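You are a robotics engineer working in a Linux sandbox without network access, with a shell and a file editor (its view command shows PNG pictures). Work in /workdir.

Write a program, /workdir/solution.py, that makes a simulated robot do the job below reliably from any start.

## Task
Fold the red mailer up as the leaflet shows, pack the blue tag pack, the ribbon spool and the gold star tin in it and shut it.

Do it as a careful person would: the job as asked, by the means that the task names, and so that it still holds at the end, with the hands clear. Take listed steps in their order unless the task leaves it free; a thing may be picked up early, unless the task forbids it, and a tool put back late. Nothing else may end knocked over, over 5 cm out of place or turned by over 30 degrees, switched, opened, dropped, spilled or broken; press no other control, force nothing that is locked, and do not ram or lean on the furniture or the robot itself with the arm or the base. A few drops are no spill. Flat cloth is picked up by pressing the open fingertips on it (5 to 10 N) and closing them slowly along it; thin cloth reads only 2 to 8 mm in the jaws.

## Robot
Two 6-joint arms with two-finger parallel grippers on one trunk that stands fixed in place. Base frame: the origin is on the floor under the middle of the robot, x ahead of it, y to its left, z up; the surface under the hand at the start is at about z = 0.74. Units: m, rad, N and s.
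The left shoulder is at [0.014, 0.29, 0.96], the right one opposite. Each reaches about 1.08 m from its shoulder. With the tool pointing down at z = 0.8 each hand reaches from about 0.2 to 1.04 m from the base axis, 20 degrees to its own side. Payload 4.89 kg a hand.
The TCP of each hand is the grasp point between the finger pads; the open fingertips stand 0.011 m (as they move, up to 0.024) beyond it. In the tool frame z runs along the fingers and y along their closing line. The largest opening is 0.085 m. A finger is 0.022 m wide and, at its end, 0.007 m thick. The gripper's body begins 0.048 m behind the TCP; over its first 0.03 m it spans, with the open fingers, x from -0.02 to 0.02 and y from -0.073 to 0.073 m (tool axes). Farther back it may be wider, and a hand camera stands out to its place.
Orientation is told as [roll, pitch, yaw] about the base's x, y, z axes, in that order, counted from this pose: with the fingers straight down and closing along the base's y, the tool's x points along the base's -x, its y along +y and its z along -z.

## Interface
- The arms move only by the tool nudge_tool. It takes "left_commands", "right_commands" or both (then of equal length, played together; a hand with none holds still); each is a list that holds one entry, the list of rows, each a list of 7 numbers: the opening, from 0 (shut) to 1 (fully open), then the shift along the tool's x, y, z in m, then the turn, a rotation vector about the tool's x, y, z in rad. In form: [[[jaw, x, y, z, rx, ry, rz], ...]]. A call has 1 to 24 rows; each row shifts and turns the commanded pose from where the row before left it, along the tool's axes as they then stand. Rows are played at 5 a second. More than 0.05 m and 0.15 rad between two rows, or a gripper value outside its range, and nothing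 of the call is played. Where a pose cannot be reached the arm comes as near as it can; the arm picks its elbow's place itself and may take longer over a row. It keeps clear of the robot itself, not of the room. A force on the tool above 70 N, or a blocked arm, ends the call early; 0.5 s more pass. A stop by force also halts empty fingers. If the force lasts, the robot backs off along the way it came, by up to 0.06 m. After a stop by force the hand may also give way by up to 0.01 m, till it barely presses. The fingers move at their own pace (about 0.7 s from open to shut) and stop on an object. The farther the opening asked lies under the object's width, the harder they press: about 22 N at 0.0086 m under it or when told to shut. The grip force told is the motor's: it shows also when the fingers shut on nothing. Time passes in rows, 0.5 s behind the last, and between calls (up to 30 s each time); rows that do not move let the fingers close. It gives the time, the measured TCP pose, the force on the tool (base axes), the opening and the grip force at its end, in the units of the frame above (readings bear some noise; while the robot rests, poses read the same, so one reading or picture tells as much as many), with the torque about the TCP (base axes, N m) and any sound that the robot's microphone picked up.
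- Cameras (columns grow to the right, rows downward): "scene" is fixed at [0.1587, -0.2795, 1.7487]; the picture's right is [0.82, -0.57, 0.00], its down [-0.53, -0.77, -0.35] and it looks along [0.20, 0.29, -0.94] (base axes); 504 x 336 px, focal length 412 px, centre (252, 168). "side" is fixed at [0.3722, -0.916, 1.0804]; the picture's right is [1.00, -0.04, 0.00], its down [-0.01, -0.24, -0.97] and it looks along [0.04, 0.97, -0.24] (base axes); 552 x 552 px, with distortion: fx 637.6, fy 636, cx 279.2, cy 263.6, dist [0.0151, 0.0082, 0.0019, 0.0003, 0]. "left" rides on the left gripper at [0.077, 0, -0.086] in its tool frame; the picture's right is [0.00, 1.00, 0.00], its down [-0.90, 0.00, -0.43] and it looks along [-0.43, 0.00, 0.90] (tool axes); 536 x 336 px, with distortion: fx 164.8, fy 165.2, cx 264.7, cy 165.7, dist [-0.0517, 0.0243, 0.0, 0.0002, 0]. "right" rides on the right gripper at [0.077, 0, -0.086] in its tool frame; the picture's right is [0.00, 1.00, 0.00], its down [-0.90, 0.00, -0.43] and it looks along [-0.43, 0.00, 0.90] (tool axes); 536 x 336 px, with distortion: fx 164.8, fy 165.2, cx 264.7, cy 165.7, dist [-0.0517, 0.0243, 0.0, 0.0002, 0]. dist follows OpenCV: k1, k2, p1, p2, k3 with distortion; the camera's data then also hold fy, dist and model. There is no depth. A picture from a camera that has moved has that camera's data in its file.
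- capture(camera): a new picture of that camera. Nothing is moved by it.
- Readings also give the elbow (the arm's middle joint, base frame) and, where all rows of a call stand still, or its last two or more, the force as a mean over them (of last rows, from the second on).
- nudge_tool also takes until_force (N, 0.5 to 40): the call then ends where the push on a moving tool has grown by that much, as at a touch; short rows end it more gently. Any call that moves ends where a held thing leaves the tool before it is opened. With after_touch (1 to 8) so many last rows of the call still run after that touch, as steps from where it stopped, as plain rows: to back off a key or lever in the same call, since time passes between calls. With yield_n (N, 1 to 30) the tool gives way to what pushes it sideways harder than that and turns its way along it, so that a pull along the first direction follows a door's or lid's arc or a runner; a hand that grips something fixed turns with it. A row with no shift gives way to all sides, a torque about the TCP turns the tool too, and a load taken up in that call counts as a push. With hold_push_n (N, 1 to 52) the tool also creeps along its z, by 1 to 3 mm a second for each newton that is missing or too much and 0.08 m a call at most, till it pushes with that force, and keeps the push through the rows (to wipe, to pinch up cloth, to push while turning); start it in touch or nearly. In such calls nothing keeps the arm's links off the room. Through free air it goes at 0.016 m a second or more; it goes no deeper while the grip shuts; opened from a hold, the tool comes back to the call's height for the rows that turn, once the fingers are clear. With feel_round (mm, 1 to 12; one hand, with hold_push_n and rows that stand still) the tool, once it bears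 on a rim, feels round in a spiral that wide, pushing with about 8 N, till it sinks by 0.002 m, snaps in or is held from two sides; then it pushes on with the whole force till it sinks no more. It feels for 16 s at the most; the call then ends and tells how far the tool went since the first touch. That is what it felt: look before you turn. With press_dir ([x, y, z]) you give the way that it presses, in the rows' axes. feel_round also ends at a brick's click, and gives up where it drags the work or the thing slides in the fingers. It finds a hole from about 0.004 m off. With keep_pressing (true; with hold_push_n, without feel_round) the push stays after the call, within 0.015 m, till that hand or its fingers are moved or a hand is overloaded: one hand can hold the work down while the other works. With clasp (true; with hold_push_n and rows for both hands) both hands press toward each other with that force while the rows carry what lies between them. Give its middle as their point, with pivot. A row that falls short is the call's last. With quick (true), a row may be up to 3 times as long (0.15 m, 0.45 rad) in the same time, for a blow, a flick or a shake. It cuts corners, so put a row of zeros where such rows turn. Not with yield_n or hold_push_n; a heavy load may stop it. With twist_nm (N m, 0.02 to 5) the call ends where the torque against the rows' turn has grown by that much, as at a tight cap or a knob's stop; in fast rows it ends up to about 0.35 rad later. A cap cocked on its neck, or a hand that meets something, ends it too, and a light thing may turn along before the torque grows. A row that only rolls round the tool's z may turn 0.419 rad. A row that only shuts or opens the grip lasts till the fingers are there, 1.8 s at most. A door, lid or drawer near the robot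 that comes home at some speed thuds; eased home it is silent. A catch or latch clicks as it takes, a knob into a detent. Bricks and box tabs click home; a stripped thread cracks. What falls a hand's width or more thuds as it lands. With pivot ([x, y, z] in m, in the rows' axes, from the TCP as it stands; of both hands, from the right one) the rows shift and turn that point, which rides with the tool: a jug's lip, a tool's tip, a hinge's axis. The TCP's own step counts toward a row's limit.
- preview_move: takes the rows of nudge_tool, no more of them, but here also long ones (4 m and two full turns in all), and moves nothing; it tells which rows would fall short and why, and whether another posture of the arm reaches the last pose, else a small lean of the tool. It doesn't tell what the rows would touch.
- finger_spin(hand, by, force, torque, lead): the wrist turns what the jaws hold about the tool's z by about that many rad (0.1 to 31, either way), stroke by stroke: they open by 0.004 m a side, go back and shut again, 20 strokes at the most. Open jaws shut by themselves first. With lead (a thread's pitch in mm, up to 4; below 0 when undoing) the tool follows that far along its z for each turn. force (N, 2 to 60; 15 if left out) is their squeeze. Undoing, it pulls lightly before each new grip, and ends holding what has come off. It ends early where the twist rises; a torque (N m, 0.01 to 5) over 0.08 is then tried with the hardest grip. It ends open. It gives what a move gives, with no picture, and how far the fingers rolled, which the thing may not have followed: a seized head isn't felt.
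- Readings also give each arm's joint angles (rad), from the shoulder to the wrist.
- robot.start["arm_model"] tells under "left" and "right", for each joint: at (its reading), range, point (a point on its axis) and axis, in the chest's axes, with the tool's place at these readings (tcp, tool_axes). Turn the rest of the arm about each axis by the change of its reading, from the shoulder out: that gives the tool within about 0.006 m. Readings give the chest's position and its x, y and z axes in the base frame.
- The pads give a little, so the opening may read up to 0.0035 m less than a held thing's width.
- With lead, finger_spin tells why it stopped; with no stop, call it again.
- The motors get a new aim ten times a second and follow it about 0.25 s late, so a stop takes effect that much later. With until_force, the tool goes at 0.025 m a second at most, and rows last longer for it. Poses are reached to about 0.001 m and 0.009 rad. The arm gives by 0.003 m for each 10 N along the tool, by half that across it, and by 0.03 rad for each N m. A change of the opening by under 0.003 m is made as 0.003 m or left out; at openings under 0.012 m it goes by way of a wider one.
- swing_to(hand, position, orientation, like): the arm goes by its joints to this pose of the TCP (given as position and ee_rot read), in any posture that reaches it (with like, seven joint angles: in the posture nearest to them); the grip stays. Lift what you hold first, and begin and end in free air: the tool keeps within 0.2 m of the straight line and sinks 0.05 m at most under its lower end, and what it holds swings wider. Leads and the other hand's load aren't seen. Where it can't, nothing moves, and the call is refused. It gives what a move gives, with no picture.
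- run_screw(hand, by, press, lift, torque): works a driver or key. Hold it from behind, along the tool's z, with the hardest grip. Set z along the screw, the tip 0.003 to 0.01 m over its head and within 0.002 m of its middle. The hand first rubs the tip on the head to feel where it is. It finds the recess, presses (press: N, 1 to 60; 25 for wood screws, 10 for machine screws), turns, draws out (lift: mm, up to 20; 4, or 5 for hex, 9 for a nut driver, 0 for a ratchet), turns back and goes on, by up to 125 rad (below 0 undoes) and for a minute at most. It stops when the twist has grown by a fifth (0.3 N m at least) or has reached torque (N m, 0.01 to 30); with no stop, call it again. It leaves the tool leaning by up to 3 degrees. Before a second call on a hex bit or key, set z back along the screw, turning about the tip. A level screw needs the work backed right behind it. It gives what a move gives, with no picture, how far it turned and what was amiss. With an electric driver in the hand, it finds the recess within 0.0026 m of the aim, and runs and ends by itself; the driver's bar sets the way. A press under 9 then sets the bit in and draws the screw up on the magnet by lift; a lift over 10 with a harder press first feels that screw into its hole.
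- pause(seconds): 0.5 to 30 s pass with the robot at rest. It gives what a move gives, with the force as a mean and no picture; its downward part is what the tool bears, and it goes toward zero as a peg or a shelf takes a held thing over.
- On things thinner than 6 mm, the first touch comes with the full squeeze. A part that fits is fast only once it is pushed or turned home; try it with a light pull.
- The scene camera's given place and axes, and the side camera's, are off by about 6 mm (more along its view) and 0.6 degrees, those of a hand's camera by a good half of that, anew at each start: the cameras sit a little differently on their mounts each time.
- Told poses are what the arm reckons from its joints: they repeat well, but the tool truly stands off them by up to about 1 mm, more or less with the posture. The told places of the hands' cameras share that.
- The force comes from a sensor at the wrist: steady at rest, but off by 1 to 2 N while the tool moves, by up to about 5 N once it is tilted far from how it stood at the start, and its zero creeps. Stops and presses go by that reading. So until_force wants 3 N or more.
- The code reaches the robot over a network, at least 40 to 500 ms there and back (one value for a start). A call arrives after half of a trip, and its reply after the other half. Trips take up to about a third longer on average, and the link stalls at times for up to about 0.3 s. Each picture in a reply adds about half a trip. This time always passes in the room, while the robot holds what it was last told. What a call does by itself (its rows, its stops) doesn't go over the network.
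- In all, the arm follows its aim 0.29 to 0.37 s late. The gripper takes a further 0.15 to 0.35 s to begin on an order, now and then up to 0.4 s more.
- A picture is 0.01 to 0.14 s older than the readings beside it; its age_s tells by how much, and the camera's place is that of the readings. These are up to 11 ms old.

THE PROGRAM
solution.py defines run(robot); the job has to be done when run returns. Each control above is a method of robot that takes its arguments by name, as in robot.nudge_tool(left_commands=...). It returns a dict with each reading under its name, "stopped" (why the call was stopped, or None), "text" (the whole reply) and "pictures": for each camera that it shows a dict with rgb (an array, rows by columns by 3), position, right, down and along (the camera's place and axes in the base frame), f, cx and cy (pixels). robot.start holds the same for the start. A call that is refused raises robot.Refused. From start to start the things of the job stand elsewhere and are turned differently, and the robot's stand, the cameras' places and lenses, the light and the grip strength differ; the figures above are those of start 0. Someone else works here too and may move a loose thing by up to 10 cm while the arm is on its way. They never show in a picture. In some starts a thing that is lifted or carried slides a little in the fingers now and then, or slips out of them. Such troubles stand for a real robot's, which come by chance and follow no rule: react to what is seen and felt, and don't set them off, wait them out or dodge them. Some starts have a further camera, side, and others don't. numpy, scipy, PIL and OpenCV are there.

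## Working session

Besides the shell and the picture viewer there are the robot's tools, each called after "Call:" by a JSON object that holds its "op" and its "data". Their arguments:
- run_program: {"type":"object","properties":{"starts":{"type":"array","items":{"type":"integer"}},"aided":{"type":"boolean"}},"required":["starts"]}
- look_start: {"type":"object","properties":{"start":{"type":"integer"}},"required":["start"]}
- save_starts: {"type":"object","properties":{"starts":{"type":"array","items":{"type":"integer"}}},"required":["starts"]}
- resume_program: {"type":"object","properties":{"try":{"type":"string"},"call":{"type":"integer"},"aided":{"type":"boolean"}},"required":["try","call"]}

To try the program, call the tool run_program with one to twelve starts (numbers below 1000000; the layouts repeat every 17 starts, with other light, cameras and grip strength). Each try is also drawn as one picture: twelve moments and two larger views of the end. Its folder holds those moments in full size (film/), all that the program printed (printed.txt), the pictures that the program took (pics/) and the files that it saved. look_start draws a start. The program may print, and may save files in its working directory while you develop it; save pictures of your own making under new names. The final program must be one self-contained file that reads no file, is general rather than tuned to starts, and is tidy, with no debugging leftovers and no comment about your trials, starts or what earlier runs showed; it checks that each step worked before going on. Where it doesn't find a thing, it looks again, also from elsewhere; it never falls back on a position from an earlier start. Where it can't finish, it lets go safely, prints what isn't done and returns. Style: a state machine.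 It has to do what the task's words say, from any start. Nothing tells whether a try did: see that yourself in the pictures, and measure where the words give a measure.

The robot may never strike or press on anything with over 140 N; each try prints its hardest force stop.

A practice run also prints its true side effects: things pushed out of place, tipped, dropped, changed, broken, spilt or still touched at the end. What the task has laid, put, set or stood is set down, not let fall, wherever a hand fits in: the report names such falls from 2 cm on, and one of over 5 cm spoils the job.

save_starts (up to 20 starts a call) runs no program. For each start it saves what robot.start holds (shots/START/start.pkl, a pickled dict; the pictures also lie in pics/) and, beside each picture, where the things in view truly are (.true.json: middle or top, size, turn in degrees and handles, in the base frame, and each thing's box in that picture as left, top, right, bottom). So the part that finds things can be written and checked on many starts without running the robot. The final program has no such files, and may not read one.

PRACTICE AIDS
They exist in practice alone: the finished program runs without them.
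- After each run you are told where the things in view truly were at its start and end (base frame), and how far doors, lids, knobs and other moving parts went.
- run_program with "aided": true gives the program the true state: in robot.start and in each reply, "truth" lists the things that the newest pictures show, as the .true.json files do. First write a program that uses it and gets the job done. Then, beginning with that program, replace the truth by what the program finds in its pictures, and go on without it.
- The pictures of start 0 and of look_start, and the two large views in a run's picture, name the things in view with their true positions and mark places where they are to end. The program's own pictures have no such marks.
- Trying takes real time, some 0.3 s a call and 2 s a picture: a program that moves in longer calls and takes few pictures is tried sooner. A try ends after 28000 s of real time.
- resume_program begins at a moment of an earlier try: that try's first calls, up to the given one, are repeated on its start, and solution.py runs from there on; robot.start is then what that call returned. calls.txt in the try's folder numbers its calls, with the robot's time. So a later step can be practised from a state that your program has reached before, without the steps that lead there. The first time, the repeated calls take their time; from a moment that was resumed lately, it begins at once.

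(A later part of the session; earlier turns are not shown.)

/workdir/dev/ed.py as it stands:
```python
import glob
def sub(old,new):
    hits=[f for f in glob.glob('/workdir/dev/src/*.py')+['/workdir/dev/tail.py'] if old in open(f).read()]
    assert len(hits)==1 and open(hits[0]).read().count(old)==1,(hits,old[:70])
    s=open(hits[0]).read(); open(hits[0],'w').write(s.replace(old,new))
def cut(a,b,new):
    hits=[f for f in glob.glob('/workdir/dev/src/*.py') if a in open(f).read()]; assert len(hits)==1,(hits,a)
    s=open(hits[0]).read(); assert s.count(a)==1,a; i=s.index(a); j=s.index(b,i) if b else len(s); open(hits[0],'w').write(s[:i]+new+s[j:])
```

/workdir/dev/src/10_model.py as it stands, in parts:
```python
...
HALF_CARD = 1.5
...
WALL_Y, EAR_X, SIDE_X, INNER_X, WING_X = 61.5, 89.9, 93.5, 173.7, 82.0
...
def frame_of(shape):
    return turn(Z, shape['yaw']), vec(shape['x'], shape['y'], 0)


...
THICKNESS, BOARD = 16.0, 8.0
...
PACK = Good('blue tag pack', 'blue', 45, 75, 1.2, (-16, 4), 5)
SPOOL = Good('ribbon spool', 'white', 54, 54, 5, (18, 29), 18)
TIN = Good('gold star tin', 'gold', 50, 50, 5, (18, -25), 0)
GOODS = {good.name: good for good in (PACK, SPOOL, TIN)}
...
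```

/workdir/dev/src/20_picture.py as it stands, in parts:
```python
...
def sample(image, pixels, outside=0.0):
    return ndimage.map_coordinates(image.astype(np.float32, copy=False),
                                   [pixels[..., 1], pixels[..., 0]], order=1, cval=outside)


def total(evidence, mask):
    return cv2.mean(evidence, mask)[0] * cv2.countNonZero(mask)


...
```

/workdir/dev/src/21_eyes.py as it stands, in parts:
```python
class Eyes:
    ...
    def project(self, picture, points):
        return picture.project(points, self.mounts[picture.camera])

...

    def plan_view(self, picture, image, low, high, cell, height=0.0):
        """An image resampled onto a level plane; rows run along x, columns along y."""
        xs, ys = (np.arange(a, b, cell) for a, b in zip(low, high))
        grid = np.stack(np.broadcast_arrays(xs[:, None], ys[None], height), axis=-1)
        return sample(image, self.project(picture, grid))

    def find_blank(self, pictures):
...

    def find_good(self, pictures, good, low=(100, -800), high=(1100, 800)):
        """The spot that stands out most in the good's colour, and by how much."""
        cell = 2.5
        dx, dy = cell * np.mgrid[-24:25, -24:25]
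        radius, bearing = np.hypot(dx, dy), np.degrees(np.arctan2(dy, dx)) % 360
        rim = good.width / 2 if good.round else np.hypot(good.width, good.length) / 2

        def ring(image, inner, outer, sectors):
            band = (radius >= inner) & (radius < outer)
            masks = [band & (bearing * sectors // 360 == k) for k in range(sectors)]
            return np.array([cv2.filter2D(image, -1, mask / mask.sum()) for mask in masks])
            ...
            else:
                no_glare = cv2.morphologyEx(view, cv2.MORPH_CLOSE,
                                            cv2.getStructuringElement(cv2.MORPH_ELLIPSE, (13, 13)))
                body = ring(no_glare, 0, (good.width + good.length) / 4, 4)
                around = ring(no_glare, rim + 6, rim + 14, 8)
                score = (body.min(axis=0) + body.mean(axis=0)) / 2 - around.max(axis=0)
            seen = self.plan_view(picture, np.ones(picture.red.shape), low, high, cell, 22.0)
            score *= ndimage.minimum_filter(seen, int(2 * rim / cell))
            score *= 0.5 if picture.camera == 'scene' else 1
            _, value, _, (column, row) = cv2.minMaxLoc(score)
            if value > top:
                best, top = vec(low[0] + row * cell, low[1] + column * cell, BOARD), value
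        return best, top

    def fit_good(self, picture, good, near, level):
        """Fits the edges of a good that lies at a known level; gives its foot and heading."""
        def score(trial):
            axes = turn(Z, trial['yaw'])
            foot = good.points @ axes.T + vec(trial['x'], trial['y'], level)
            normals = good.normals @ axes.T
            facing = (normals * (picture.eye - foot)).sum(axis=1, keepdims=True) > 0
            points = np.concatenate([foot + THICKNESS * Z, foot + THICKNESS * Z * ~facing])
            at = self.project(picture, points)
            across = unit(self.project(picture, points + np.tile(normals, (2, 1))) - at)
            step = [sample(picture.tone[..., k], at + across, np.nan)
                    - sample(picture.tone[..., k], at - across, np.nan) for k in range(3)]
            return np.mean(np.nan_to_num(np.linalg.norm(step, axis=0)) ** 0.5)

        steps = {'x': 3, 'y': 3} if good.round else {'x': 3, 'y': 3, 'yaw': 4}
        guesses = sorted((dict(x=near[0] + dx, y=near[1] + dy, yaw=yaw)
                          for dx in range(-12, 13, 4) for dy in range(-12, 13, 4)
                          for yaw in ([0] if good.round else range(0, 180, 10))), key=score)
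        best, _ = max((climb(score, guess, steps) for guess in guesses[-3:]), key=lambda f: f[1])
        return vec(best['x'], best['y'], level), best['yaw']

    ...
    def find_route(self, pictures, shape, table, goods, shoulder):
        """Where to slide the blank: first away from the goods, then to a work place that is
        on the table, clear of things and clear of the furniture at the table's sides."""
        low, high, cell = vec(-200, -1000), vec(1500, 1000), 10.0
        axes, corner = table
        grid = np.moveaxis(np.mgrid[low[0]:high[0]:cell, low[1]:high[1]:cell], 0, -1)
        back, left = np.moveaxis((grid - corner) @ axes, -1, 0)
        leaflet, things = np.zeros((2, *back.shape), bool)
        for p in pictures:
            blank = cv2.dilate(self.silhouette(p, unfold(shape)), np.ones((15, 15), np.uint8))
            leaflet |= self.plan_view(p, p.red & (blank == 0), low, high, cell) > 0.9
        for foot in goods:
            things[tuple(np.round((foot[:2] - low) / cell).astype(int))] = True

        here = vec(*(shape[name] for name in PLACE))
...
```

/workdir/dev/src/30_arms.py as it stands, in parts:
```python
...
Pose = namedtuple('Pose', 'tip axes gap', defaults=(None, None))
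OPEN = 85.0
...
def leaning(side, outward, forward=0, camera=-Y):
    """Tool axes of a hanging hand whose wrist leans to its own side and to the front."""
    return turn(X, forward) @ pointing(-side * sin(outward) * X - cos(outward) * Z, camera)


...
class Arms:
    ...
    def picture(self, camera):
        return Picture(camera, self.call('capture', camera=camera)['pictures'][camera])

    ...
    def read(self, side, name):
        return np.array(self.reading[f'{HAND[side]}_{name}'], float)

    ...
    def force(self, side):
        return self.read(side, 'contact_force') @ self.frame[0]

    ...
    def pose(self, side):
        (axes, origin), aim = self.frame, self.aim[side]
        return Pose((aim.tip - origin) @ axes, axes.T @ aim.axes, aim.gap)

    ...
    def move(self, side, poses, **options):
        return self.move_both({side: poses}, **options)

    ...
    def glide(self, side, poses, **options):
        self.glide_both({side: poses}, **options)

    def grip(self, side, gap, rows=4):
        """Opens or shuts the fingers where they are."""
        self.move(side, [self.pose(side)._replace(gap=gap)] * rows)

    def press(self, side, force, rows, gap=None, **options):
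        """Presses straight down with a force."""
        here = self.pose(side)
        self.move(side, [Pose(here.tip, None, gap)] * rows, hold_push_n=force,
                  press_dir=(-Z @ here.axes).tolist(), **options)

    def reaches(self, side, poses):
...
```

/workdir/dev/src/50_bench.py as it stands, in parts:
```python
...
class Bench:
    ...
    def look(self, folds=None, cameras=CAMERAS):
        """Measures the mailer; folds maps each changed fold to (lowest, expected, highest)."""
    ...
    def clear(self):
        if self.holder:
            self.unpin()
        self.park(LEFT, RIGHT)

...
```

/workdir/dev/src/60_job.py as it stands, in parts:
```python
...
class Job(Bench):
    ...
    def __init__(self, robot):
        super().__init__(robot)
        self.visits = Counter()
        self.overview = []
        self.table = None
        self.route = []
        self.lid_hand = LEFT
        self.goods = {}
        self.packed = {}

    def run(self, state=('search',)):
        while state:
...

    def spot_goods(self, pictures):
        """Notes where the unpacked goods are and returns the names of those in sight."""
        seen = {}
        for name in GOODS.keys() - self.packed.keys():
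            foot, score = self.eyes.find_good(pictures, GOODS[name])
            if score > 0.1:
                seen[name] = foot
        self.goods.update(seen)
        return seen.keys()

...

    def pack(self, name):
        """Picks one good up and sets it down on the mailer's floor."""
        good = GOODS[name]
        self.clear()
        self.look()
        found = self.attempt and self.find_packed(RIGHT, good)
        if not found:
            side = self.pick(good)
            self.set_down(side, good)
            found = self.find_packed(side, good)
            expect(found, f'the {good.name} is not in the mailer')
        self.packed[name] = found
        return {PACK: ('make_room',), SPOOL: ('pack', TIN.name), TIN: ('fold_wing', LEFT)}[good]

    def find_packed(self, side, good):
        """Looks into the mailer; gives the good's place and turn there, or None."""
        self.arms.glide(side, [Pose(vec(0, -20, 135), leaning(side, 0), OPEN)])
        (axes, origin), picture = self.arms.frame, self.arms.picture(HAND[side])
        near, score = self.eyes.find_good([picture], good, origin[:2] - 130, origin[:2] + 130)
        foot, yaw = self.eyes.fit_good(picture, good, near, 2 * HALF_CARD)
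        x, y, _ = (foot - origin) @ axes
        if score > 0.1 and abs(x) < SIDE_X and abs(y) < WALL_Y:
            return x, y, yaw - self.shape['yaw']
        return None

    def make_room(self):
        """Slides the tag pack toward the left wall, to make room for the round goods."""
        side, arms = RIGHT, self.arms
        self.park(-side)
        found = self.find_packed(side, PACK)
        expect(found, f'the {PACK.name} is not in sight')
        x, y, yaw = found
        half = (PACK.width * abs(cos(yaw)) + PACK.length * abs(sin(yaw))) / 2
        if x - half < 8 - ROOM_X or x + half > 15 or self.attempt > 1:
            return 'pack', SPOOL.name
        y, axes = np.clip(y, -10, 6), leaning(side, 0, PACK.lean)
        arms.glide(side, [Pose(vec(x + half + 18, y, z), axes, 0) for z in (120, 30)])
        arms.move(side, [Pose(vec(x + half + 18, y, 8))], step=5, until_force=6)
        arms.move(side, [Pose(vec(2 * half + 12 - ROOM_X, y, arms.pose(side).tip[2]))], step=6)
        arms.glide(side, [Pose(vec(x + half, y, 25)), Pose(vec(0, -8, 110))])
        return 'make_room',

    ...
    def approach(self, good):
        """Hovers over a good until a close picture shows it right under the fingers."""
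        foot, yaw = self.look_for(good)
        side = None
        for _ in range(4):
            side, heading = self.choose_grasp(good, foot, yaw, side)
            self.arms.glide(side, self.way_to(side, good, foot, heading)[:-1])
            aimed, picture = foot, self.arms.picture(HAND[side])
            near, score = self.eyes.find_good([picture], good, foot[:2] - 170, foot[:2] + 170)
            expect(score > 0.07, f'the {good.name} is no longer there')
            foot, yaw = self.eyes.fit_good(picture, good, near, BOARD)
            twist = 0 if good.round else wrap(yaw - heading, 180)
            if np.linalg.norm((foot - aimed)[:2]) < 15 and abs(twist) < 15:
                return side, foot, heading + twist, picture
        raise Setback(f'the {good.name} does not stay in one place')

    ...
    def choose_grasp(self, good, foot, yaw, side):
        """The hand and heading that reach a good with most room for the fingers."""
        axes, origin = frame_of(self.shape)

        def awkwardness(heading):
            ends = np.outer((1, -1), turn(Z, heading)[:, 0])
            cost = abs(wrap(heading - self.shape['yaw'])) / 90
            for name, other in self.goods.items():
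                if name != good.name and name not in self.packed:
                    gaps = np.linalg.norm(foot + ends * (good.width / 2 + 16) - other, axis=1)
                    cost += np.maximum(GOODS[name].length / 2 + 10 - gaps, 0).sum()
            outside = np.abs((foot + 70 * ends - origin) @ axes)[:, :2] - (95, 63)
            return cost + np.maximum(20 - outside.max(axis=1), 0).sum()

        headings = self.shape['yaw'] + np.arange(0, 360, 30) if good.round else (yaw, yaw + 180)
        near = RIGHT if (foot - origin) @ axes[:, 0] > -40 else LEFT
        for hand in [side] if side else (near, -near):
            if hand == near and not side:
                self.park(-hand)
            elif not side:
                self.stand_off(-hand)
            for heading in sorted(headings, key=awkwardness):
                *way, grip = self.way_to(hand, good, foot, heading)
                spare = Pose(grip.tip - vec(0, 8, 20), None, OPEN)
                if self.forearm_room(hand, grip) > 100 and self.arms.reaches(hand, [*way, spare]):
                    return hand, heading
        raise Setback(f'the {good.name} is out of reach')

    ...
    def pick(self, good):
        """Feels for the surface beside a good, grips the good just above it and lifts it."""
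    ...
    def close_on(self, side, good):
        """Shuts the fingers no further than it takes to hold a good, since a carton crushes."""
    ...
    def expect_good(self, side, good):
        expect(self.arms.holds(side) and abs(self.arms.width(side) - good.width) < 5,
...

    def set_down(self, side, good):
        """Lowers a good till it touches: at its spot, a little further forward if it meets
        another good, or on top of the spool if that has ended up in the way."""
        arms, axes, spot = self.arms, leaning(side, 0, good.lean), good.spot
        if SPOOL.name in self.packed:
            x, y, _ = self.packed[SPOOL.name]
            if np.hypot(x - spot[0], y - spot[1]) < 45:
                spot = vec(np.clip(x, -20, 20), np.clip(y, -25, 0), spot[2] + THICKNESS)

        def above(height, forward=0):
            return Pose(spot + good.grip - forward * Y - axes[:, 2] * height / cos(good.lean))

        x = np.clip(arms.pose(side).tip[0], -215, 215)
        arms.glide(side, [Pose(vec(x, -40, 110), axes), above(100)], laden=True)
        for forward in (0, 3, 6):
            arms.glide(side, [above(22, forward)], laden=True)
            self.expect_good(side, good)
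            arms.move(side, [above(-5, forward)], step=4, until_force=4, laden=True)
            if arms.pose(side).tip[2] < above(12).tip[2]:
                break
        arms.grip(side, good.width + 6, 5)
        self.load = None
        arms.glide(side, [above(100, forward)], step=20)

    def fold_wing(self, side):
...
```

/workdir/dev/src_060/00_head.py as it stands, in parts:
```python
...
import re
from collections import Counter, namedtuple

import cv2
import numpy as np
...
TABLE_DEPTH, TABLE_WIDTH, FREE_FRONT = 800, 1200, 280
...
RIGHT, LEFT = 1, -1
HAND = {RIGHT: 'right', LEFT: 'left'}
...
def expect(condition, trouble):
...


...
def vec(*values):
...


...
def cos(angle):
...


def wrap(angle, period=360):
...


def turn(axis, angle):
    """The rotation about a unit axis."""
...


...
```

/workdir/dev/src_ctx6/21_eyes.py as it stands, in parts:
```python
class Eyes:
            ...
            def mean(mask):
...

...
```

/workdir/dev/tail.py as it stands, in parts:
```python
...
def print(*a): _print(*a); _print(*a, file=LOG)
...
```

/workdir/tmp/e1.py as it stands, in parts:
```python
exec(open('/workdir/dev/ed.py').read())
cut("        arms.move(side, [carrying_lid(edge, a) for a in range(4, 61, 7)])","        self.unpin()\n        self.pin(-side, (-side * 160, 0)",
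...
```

```bash
cd /workdir && cp -r dev/src dev/src_066 && python3 - <<'E'
exec(open('/workdir/dev/ed.py').read())
# ---- seeing
sub('''    def plan_view(self, picture, image, low, high, cell, height=0.0):
        """An image resampled onto a level plane; rows run along x, columns along y."""
        xs, ys = (np.arange(a, b, cell) for a, b in zip(low, high))
        grid = np.stack(np.broadcast_arrays(xs[:, None], ys[None], height), axis=-1)
        return sample(image, self.project(picture, grid))
''','''    def plan_view(self, picture, image, low, high, cell, height=0.0):
        """An image resampled onto a level plane."""
        return sample(image, self.project(picture, level_grid(low, high, cell, height)))
''')
sub('''def total(evidence, mask):
''','''def level_grid(low, high, cell, height=0.0):
    """Points of a level plane; rows run along x, columns along y."""
    xs, ys = (np.arange(a, b, cell) for a, b in zip(low, high))
    return np.stack(np.broadcast_arrays(xs[:, None], ys[None], height), axis=-1)


def total(evidence, mask):
''')
sub("        grid = np.moveaxis(np.mgrid[low[0]:high[0]:cell, low[1]:high[1]:cell], 0, -1)\n","        grid = level_grid(low, high, cell)[..., :2]\n")
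sub('''    def find_good(self, pictures, good, low=(100, -800), high=(1100, 800)):
        """The spot that stands out most in the good's colour, and by how much."""
''','''    def find_good(self, pictures, good, allowed, low=(100, -800), high=(1100, 800)):
        """The allowed spot that stands out most in the good's colour, and by how much."""
''')
sub('''            score *= 0.5 if picture.camera == 'scene' else 1
''','''            score *= allowed(level_grid(low, high, cell)) * (0.5 if picture.camera == 'scene' else 1)
''')
sub('''    def fit_good(self, picture, good, near, level):
''','''    def find_inside(self, picture, good, shape):
        """The middle of a patch in the good's colour on the mailer's floor, or None."""
        axes, origin = frame_of(shape)
        grid = level_grid((-80, -45), (81, 58), 2.0, THICKNESS + 3) @ axes.T + origin
        blue, gold = picture.colour['blue'] > 0.15, picture.colour['gold'] > 0.2
        colour = {'blue': blue, 'gold': gold, 'white': ~(blue | gold | picture.dark)}[good.colour]
        patch = sample(colour & ~picture.red, self.project(picture, grid)) > 0.5
        patch = ndimage.binary_opening(patch, np.ones((4, 4)))
        return grid[patch].mean(axis=0) if patch.sum() > 150 else None

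    def fit_good(self, picture, good, near, level):
''')
# ---- job
sub('''            foot, score = self.eyes.find_good(pictures, GOODS[name])
''','''            foot, score = self.eyes.find_good(pictures, GOODS[name], self.on_free_table)
''')
sub('''            near, score = self.eyes.find_good([picture], good, foot[:2] - 170, foot[:2] + 170)
''','''            near, score = self.eyes.find_good([picture], good, self.on_free_table,
                                              foot[:2] - 170, foot[:2] + 170)
''')
sub('''    def spot_goods(self, pictures):
''','''    def on_free_table(self, points):
        """Which points a hand may go down to: not in or behind the mailer, not by the furniture."""
        if not self.packing:
            return True
        (axes, origin), (table, corner) = frame_of(self.shape), self.table
        x, y, _ = np.moveaxis((points - origin) @ axes, -1, 0)
        back, left = np.moveaxis((points[..., :2] - corner) @ table, -1, 0)
        beside = (np.abs(x) > SIDE_X + 15) & (y < 130) | (y < -WALL_Y - 15)
        return beside & (back > -20) & (left > 50) & (left < TABLE_WIDTH - 50)

    def spot_goods(self, pictures):
''')
sub("        self.packed = {}\n","        self.packed = {}\n        self.packing = False\n")
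cut('''    def pack(self, name):''','''    def make_room(self):''','''    def pack(self, name):
        """Picks one good up and sets it down on the mailer's floor."""
        good, self.packing = GOODS[name], True
        self.clear()
        self.look()
        if self.attempt and self.find_packed(RIGHT, good):
            return 'reseat', name
        side = self.pick(good)
        self.carry(side, good)
        self.set_down(side, good)
        return self.tick_off(side, good)

    def reseat(self, name):
        """Takes up a good that has fallen into the mailer and sets it down at its spot."""
        side, good, arms = RIGHT, GOODS[name], self.arms
        self.clear()
        self.look()
        found = self.find_packed(side, good)
        if not found:
            return 'pack', name
        if self.attempt > 4:
            print(f'  the {name} stays in the mailer as it fell')
            return self.tick_off(side, good)
        level = self.draw_to_spot(side, good, vec(*found[:2]))
        found = self.find_packed(side, good, level)
        expect(found and abs(found[0] - good.spot[0]) < 7, f'the {name} did not follow the finger')
        x, y, yaw = found
        twist = 0 if good.round else np.clip(wrap(yaw, 180), -30, 30)
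        tip, axes = vec(x, y, level) + good.grip, turn(Z, twist) @ leaning(side, 0, good.lean)
        arms.glide(side, [Pose(tip - back * axes[:, 2], axes, good.width + 8) for back in (110, 75)])
        blocked = arms.move(side, [Pose(tip)], step=3, until_force=5)
        expect(not blocked, f'no room for the fingers beside the {name}')
        self.close_on(side, good)
        self.load = side, tip, axes
        arms.glide(side, [Pose(tip - 24 * axes[:, 2])], laden=True)
        self.set_down(side, good)
        return self.tick_off(side, good)

    def draw_to_spot(self, side, good, place):
        """Draws a good toward its spot under the shut fingers; gives the level that it lies on."""
        arms, axes, reach = self.arms, leaning(side, 0, 10), ((-42, -25), (42, 20))
        start = np.clip(place, *reach)
        goal = np.clip(start + good.spot[:2] - place, *reach)
        arms.glide(side, [Pose(vec(*start, z), axes, 0) for z in (125, 65)])
        touched = arms.move(side, [Pose(vec(*start, 12))], step=3, until_force=4)
        expect(touched, f'the {good.name} is not under the finger')
        arms.press(side, 6, 4)
        arms.press(side, 6, 4, toward=goal)
        tip = arms.pose(side).tip
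        arms.glide(side, [Pose(tip - 100 * axes[:, 2])])
        return 2 * HALF_CARD + THICKNESS * (tip[2] > 1.9 * THICKNESS)

    def tick_off(self, side, good):
        """Checks that a good lies in the mailer and returns the state that comes next."""
        found = self.find_packed(side, good)
        expect(found, f'the {good.name} is not in the mailer')
        self.packed[good.name] = found
        return {PACK: ('make_room',), SPOOL: ('pack', TIN.name), TIN: ('fold_wing', LEFT)}[good]

    def find_packed(self, side, good, level=2 * HALF_CARD):
        """Looks into the mailer; gives the good's place and turn there, or None."""
        self.arms.glide(side, [Pose(vec(0, -20, 135), leaning(side, 0), OPEN)])
        (axes, origin), picture = self.arms.frame, self.arms.picture(HAND[side])
        near = self.eyes.find_inside(picture, good, self.shape)
        if near is None:
            return None
        foot, yaw = self.eyes.fit_good(picture, good, near, level)
        return *((foot - origin) @ axes)[:2], yaw - self.shape['yaw']

''')
sub('''    def set_down(self, side, good):
        """Lowers a good till it touches: at its spot, a little further forward if it meets
        another good, or on top of the spool if that has ended up in the way."""
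        arms, axes, spot = self.arms, leaning(side, 0, good.lean), good.spot
        if SPOOL.name in self.packed:
            x, y, _ = self.packed[SPOOL.name]
            if np.hypot(x - spot[0], y - spot[1]) < 45:
                spot = vec(np.clip(x, -20, 20), np.clip(y, -25, 0), spot[2] + THICKNESS)

        def above(height, forward=0):
            return Pose(spot + good.grip - forward * Y - axes[:, 2] * height / cos(good.lean))

        x = np.clip(arms.pose(side).tip[0], -215, 215)
        arms.glide(side, [Pose(vec(x, -40, 110), axes), above(100)], laden=True)
        for forward in (0, 3, 6):
            arms.glide(side, [above(22, forward)], laden=True)
            self.expect_good(side, good)
            arms.move(side, [above(-5, forward)], step=4, until_force=4, laden=True)
            if arms.pose(side).tip[2] < above(12).tip[2]:
                break
        arms.grip(side, good.width + 6, 5)
        self.load = None
        arms.glide(side, [above(100, forward)], step=20)
''','''    def above_spot(self, side, good, height, forward=0):
        """The hand over a good's spot, or over the spool if that has ended up in the way."""
        axes, spot = leaning(side, 0, good.lean), good.spot
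        if SPOOL.name in self.packed:
            x, y, _ = self.packed[SPOOL.name]
            if np.hypot(x - spot[0], y - spot[1]) < 45:
                spot = vec(np.clip(x, -20, 20), np.clip(y, -25, 0), spot[2] + THICKNESS)
        return Pose(spot + good.grip - forward * Y - axes[:, 2] * height / cos(good.lean), axes)

    def carry(self, side, good):
        over, x = self.above_spot(side, good, 100), self.arms.pose(side).tip[0]
        self.arms.glide(side, [Pose(vec(np.clip(x, -215, 215), -40, 110), over.axes), over],
                        laden=True)

    def set_down(self, side, good):
        """Lowers a good till it touches, a little further forward if it meets another good."""
        arms, above = self.arms, partial(self.above_spot, side, good)
        for forward in (0, 3, 6):
            arms.glide(side, [above(22, forward)], laden=True)
            self.expect_good(side, good)
            arms.move(side, [above(-5, forward)], step=4, until_force=4, laden=True)
            if arms.pose(side).tip[2] < above(12).tip[2]:
                break
        arms.grip(side, good.width + 6, 5)
        self.load = None
        arms.glide(side, [above(100, forward)], step=20)
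''')
sub("from collections import Counter, namedtuple\n","from collections import Counter, namedtuple\nfrom functools import partial\n")
sub('''    def press(self, side, force, rows, gap=None, **options):
        """Presses straight down with a force."""
        here = self.pose(side)
        self.move(side, [Pose(here.tip, None, gap)] * rows, hold_push_n=force,
                  press_dir=(-Z @ here.axes).tolist(), **options)
''','''    def press(self, side, force, rows, gap=None, toward=None, **options):
        """Presses straight down with a force, on the spot or on the way to another."""
        here = self.pose(side)
        tip = here.tip if toward is None else vec(*toward, here.tip[2])
        self.move(side, [Pose(tip, None, gap)] * rows, step=4, hold_push_n=force,
                  press_dir=(-Z @ here.axes).tolist(), **options)
''')
sub('''            outside = np.abs((foot + 70 * ends - origin) @ axes)[:, :2] - (95, 63)
            return cost + np.maximum(20 - outside.max(axis=1), 0).sum()
''','''            return cost + np.maximum(20 - wall_room(heading), 0).sum()
''')
sub('''        def awkwardness(heading):
            ends = np.outer((1, -1), turn(Z, heading)[:, 0])
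''','''        def wall_room(heading):
            ends = foot + np.outer((70, -70), turn(Z, heading)[:, 0])
            return (np.abs((ends - origin) @ axes)[:, :2] - (95, 63)).max(axis=1)

        def awkwardness(heading):
            ends = np.outer((1, -1), turn(Z, heading)[:, 0])
''')
sub('''if good.round else (yaw, yaw + 180)
''','''if good.round else (yaw, yaw + 180)
        headings = [heading for heading in headings if wall_room(heading).min() > 0]
''')
E
grep -n "def press" -A8 dev/src/30_arms.py | head -3; cat dev/pt.py
```

```text
150:    def press(self, side, force, rows, gap=None, toward=None, **options):
151-        """Presses straight down with a force, on the spot or on the way to another."""
152-        here = self.pose(side)
# offline perception helpers
import glob,json,pickle,time,sys
exec(''.join(open(f).read() for f in sorted(glob.glob('/workdir/dev/src/[0-2]*.py'))))
np.set_printoptions(precision=2,suppress=True,linewidth=200)
def load(f):
    c=json.load(open(f[:-4]+'.json')); c['rgb']=cv2.imread(f)[...,::-1]; p=Picture(f[:-4].split('_')[-1],c); p.file=f; return p
def truth(n):
    d={}
    for f in glob.glob(f'/workdir/shots/{n}/pics/*.true.json'):
        for t in json.load(open(f))['things']: d[t['name']]=t
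    return d
def draw(e,p,shape,sc=2):
    im=cv2.resize(cv2.imread(p.file),None,fx=sc,fy=sc,interpolation=cv2.INTER_CUBIC)
    for n,(A,o) in unfold(shape).items():
        px=(e.project(p,PANELS[n].border@A.T+o)+0.5)*sc-0.5
        cv2.polylines(im,[np.round(px*8).astype(np.int32)],True,(255,255,0),1,cv2.LINE_AA,3)
    names,local,normal,target=e.edges(p,shape,4); at=e.project(p,place_points(unfold(shape),names,local))
    for q in at+normal*(target-(at*normal).sum(1))[:,None]: cv2.circle(im,tuple(np.round(((q+.5)*sc-.5)*8).astype(int)),8,(0,255,0),-1,cv2.LINE_AA,3)
    return im
def sheet(ims,n,out='/workdir/tmp/a.png'):
    H=max(i.shape[0] for i in ims);W=max(i.shape[1] for i in ims);M=np.zeros((H*((len(ims)+n-1)//n),W*n,3),np.uint8)
    for k,i in enumerate(ims): M[k//n*H:k//n*H+i.shape[0],k%n*W:k%n*W+i.shape[1]]=i
    cv2.imwrite(out,M)
```

```bash
cd /workdir && cat dev/build.sh && wc -l dev/src/* && cat dev/src/50_bench.py
```

```text
#!/bin/bash
# build.sh final | build.sh dev [RESUME] [STOP] [ATTEMPTS]
cd /workdir; cat dev/src/*.py > solution.py
if [ "$1" = dev ]; then echo "RESUME, STOP, ONCE, FAULTS = ${2:-None}, '${3}', ${4:-0}, dict([${5}])" >> solution.py; cat dev/tail.py >> solution.py; fi
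   73 dev/src/00_head.py
  119 dev/src/10_model.py
   85 dev/src/20_picture.py
  270 dev/src/21_eyes.py
  166 dev/src/30_arms.py
  127 dev/src/40_paths.py
  200 dev/src/50_bench.py
  652 dev/src/60_job.py
 1692 total
# ---------------------------------------------------------------------------- basic skills

class Bench:
    """What is known of the mailer, and the skills that several states share."""

    def __init__(self, robot):
        self.arms, self.eyes = Arms(robot), Eyes()
        self.shape = None
        self.holder = None
        self.load = None
        self.attempt = 0

    def pictures(self, cameras=CAMERAS):
        return [self.arms.picture(camera) for camera in cameras]

    def adopt(self, shape):
        self.shape, self.arms.frame = shape, frame_of(shape)

    def look(self, folds=None, cameras=CAMERAS):
        """Measures the mailer; folds maps each changed fold to (lowest, expected, highest)."""
        folds = folds or {}
        guess = dict(self.shape, **{name: span[1] for name, span in folds.items()})
        free = sorted({*folds, *(name for name in SPRINGY if guess[name])})
        ranges = {name: span[::2] for name, span in folds.items()}
        for roam in (False, True):
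            pictures = self.pictures(CAMERAS if roam else cameras)
            distant = [p for p in pictures if not self.holder or p.camera != HAND[self.holder[0]]]
            shape = self.eyes.settle(distant, guess, ranges, roam)
            shape, doubt = self.eyes.refine(pictures, shape, free)
            if self.eyes.agreement(pictures, shape) > 0.6 and max(doubt[k] for k in PLACE) < 2:
                return self.adopt(shape)
        raise Setback('the mailer does not look as it should')

    def park(self, *sides):
        for side in sides:
            tip = self.arms.pose(side).tip
            if np.linalg.norm(tip - parked(side).tip) > 8:
                self.arms.glide(side, [Pose(vec(*tip[:2], max(tip[2], 130))), parked(side)])

    def pin(self, side, spot, axes, force=30, height=2 * HALF_CARD):
        """Holds the mailer down with shut fingers until that hand moves again."""
        low = height + 3 + 7 * np.hypot(*axes[:2, 2])
        self.arms.glide(side, [Pose(vec(*spot, height + 16), axes, 0), Pose(vec(*spot, low))])
        self.arms.press(side, force, 4, keep_pressing=True)
        self.holder = side, 'pin'
        expect(self.arms.force(side)[2] > force / 2, 'the holding hand bears on nothing')

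    def unpin(self):
        """Takes the holding hand off the mailer and returns its side."""
        (side, way), self.holder = self.holder, None
        here = self.arms.pose(side)
        if way == 'astride':
            self.arms.grip(side, 16)
            self.arms.glide(side, [Pose(here.tip - 30 * here.axes[:, 2])])
            self.arms.glide(side, [Pose(here.tip - 110 * here.axes[:, 2], None, 30)])
        else:
            self.arms.glide(side, [Pose(here.tip + 32 * Z)], step=16)
        if way == 'floor':
            self.arms.glide(side, [Pose(vec(0, -30, 60)), Pose(vec(side * 150, -35, 140))])
        return side

    def clear(self):
        if self.holder:
            self.unpin()
        self.park(LEFT, RIGHT)

    def hold(self, side, way):
        """One hand holds the mailer in the named way, the other waits and looks."""
        if self.holder == (side, way):
            return
        self.clear()
        if way == 'strip':
            self.pin(side, (side * 160, 0), leaning(side, 32), 35)
        elif way == 'floor':
            self.arms.glide(side, [Pose(vec(side * 150, -38, 140), leaning(side, 40)),
                                   Pose(vec(0, -35, 60))])
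            self.pin(side, (0, 12), leaning(side, 40))
        elif way == 'inside':
            axes = leaning(side, 15, camera=side * X)
            self.arms.glide(side, [Pose(vec(side * 46, -10, 130), axes),
                                   Pose(vec(side * 46, -8, 40))])
            self.pin(side, (side * 46, -8), axes)
        elif way == 'rim':
            axes = leaning(side, 24, camera=side * X)
            self.arms.glide(side, [Pose(vec(side * 130, -30, 125), axes)])
            self.pin(side, (side * 97, -15), axes, 35, 74)
        else:
            self.sit_astride(side)
        self.holder = side, way
        self.look(cameras=('left', 'right'))

    def sit_astride(self, side):
        """Grips a finished side wall lightly and presses on its rim with the palm."""
        axes = leaning(side, 0, 27)
        self.arms.glide(side, [Pose(vec(side * 90, -3, 21) - back * axes[:, 2], axes, gap)
                               for back, gap in ((110, 30), (45, 30), (25, 16), (4, 16))])
        self.arms.press(side, 10, 6)
        self.arms.grip(side, 6, 6)
        self.arms.press(side, 25, 4, keep_pressing=True)
        expect(7.5 < self.arms.width(side) < 15, 'the side wall is not between the fingers')

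    def touch_table(self, side, edge, gap):
        """Sets a fingertip on the table beside an edge and returns its height there."""
        arms, foot = self.arms, edge.point(0, edge.length + 7, HALF_CARD)

        def at(outward, height):
            return edge.finger(foot + outward * edge.outward + height * Z, gap)

        for _ in range(2):
            touched = arms.move(side, [at(0, -4)], step=4, until_force=3)
            level = arms.pose(side).tip[2] + edge.across[2] * gap / 2
            if touched and level < 4:
                return level
            print('  something lies beside the edge; sweeping it aside')
            arms.glide(side, [at(0, 32), at(-32, 32), at(-32, 6)], step=20)
            arms.glide(side, [at(8, 6), at(0, 6)], step=8)
        raise Setback('no free table beside the edge')

    def crease(self, side, edge):
        """Pushes against a flat panel's edge and lifts it by friction until its crease gives."""
        arms, gap = self.arms, 25.5
        arms.glide(side, [edge.finger(edge.point(0, edge.length + 7) + 28 * Z, gap)])
        idle = arms.force(side)
        level = self.touch_table(side, edge, gap)

        def at(angle, push, sink=0.0):
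            point = edge.point(angle, edge.length - push) + (level - HALF_CARD - sink) * Z
            return edge.finger(point, gap)

        arms.move(side, [at(0, push, 1) for push in (-3, 0, 3, 6, 6, 6, 6)])
        missing = 14 + self.attempt - (arms.force(side) - idle) @ edge.outward
        push = 6 + np.clip(missing / 1.5, 0.5, 8)
        arms.move(side, [at(0, push, 1)] * 3 + [
            at(a, push, 0.5) for a in (1, 2.5, 4.5, 7, 10, 14, 18, 23, 28, 34, 40, 46, 52, 58)])
        held = np.linalg.norm(arms.force(side) - idle) > 4
        arms.glide(side, [at(a, push) for a in (50, 40, 32)] + [at(30, -12)])
        expect(held, 'the edge slipped off the finger')

    def push_up(self, side, edge, angle):
        """Gets a finger under a creased panel and pushes it up."""
        gap = 42.5
        beside = edge.point(0, edge.length + 8)
        path = [edge.finger(beside + height * Z, gap) for height in (25, 5)]
        for a in [*range(15, angle, 8), angle]:
            deep = np.interp(a, (15, 30), (12, 22)) * edge.axes[:, 2]
            path.append(edge.finger(edge.point(a, edge.length, HALF_CARD) + deep, gap))
        self.arms.move(side, path)

    def take_edge(self, side, edge):
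        """Pushes a creased panel nearly upright and pinches it."""
        self.push_up(side, edge, 80)
        point = edge.point(80, edge.length - 22)
        self.arms.move(side, [Pose(point - (gap / 2 - HALF_CARD) * edge.across, None, gap)
                              for gap in (34, 25.5, 17, 8.5)] + [Pose(point, None, 0)] * 5)
        self.expect_card(side)

    def expect_card(self, side):
        expect(1.5 < self.arms.width(side) < 6, 'the card is not between the fingers')

    def put_back(self):
        """Sets a good that is still in the hand down where it was picked up."""
        arms, (side, tip, axes), self.load = self.arms, self.load, None
        arms.wait(1)
        arms.rebase(side)
        if arms.holds(side):
            x, y, z = arms.pose(side).tip
            arms.glide(side, [Pose(vec(x, y, max(z, 110))), Pose(tip + 100 * Z, axes),
                              Pose(tip + 25 * Z)], laden=True)
            arms.move(side, [Pose(tip - 5 * Z)], step=4, until_force=4, laden=True)

    def withdraw(self, side):
        """Frees a hand from whatever it was doing and takes it up, round the lid if need be."""
        arms = self.arms
        arms.rebase(side)
        here, width = arms.pose(side), arms.width(side)
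        if width > 1:
            arms.grip(side, min(OPEN, width + 16))
        elif here.tip[2] > 150 and here.tip[1] < -20:
            return
        arms.glide(side, [Pose(here.tip - 45 * here.axes[:, 2] + 10 * Z)], step=15)
        x, y, z = arms.pose(side).tip
        if y > 40:
            arms.glide(side, [Pose(vec(x, y, max(z, 110))),
                              Pose(vec(side * 190, y, max(z, 150)), leaning(side, 20)),
                              Pose(vec(side * 190, -40, max(z, 150)))])

    def let_go(self):
        """Gets both hands clear after a setback, the working hand first."""
        holder = self.holder[0] if self.holder else None
        for side in sorted(HAND, key=lambda side: side == holder):
            try:
                if self.load and self.load[0] == side:
                    self.put_back()
                if side == holder:
                    self.unpin()
                else:
                    self.withdraw(side)
                self.park(side)
            except Setback as setback:
                print(f'  the {HAND[side]} hand could not get clear: {setback}')
```

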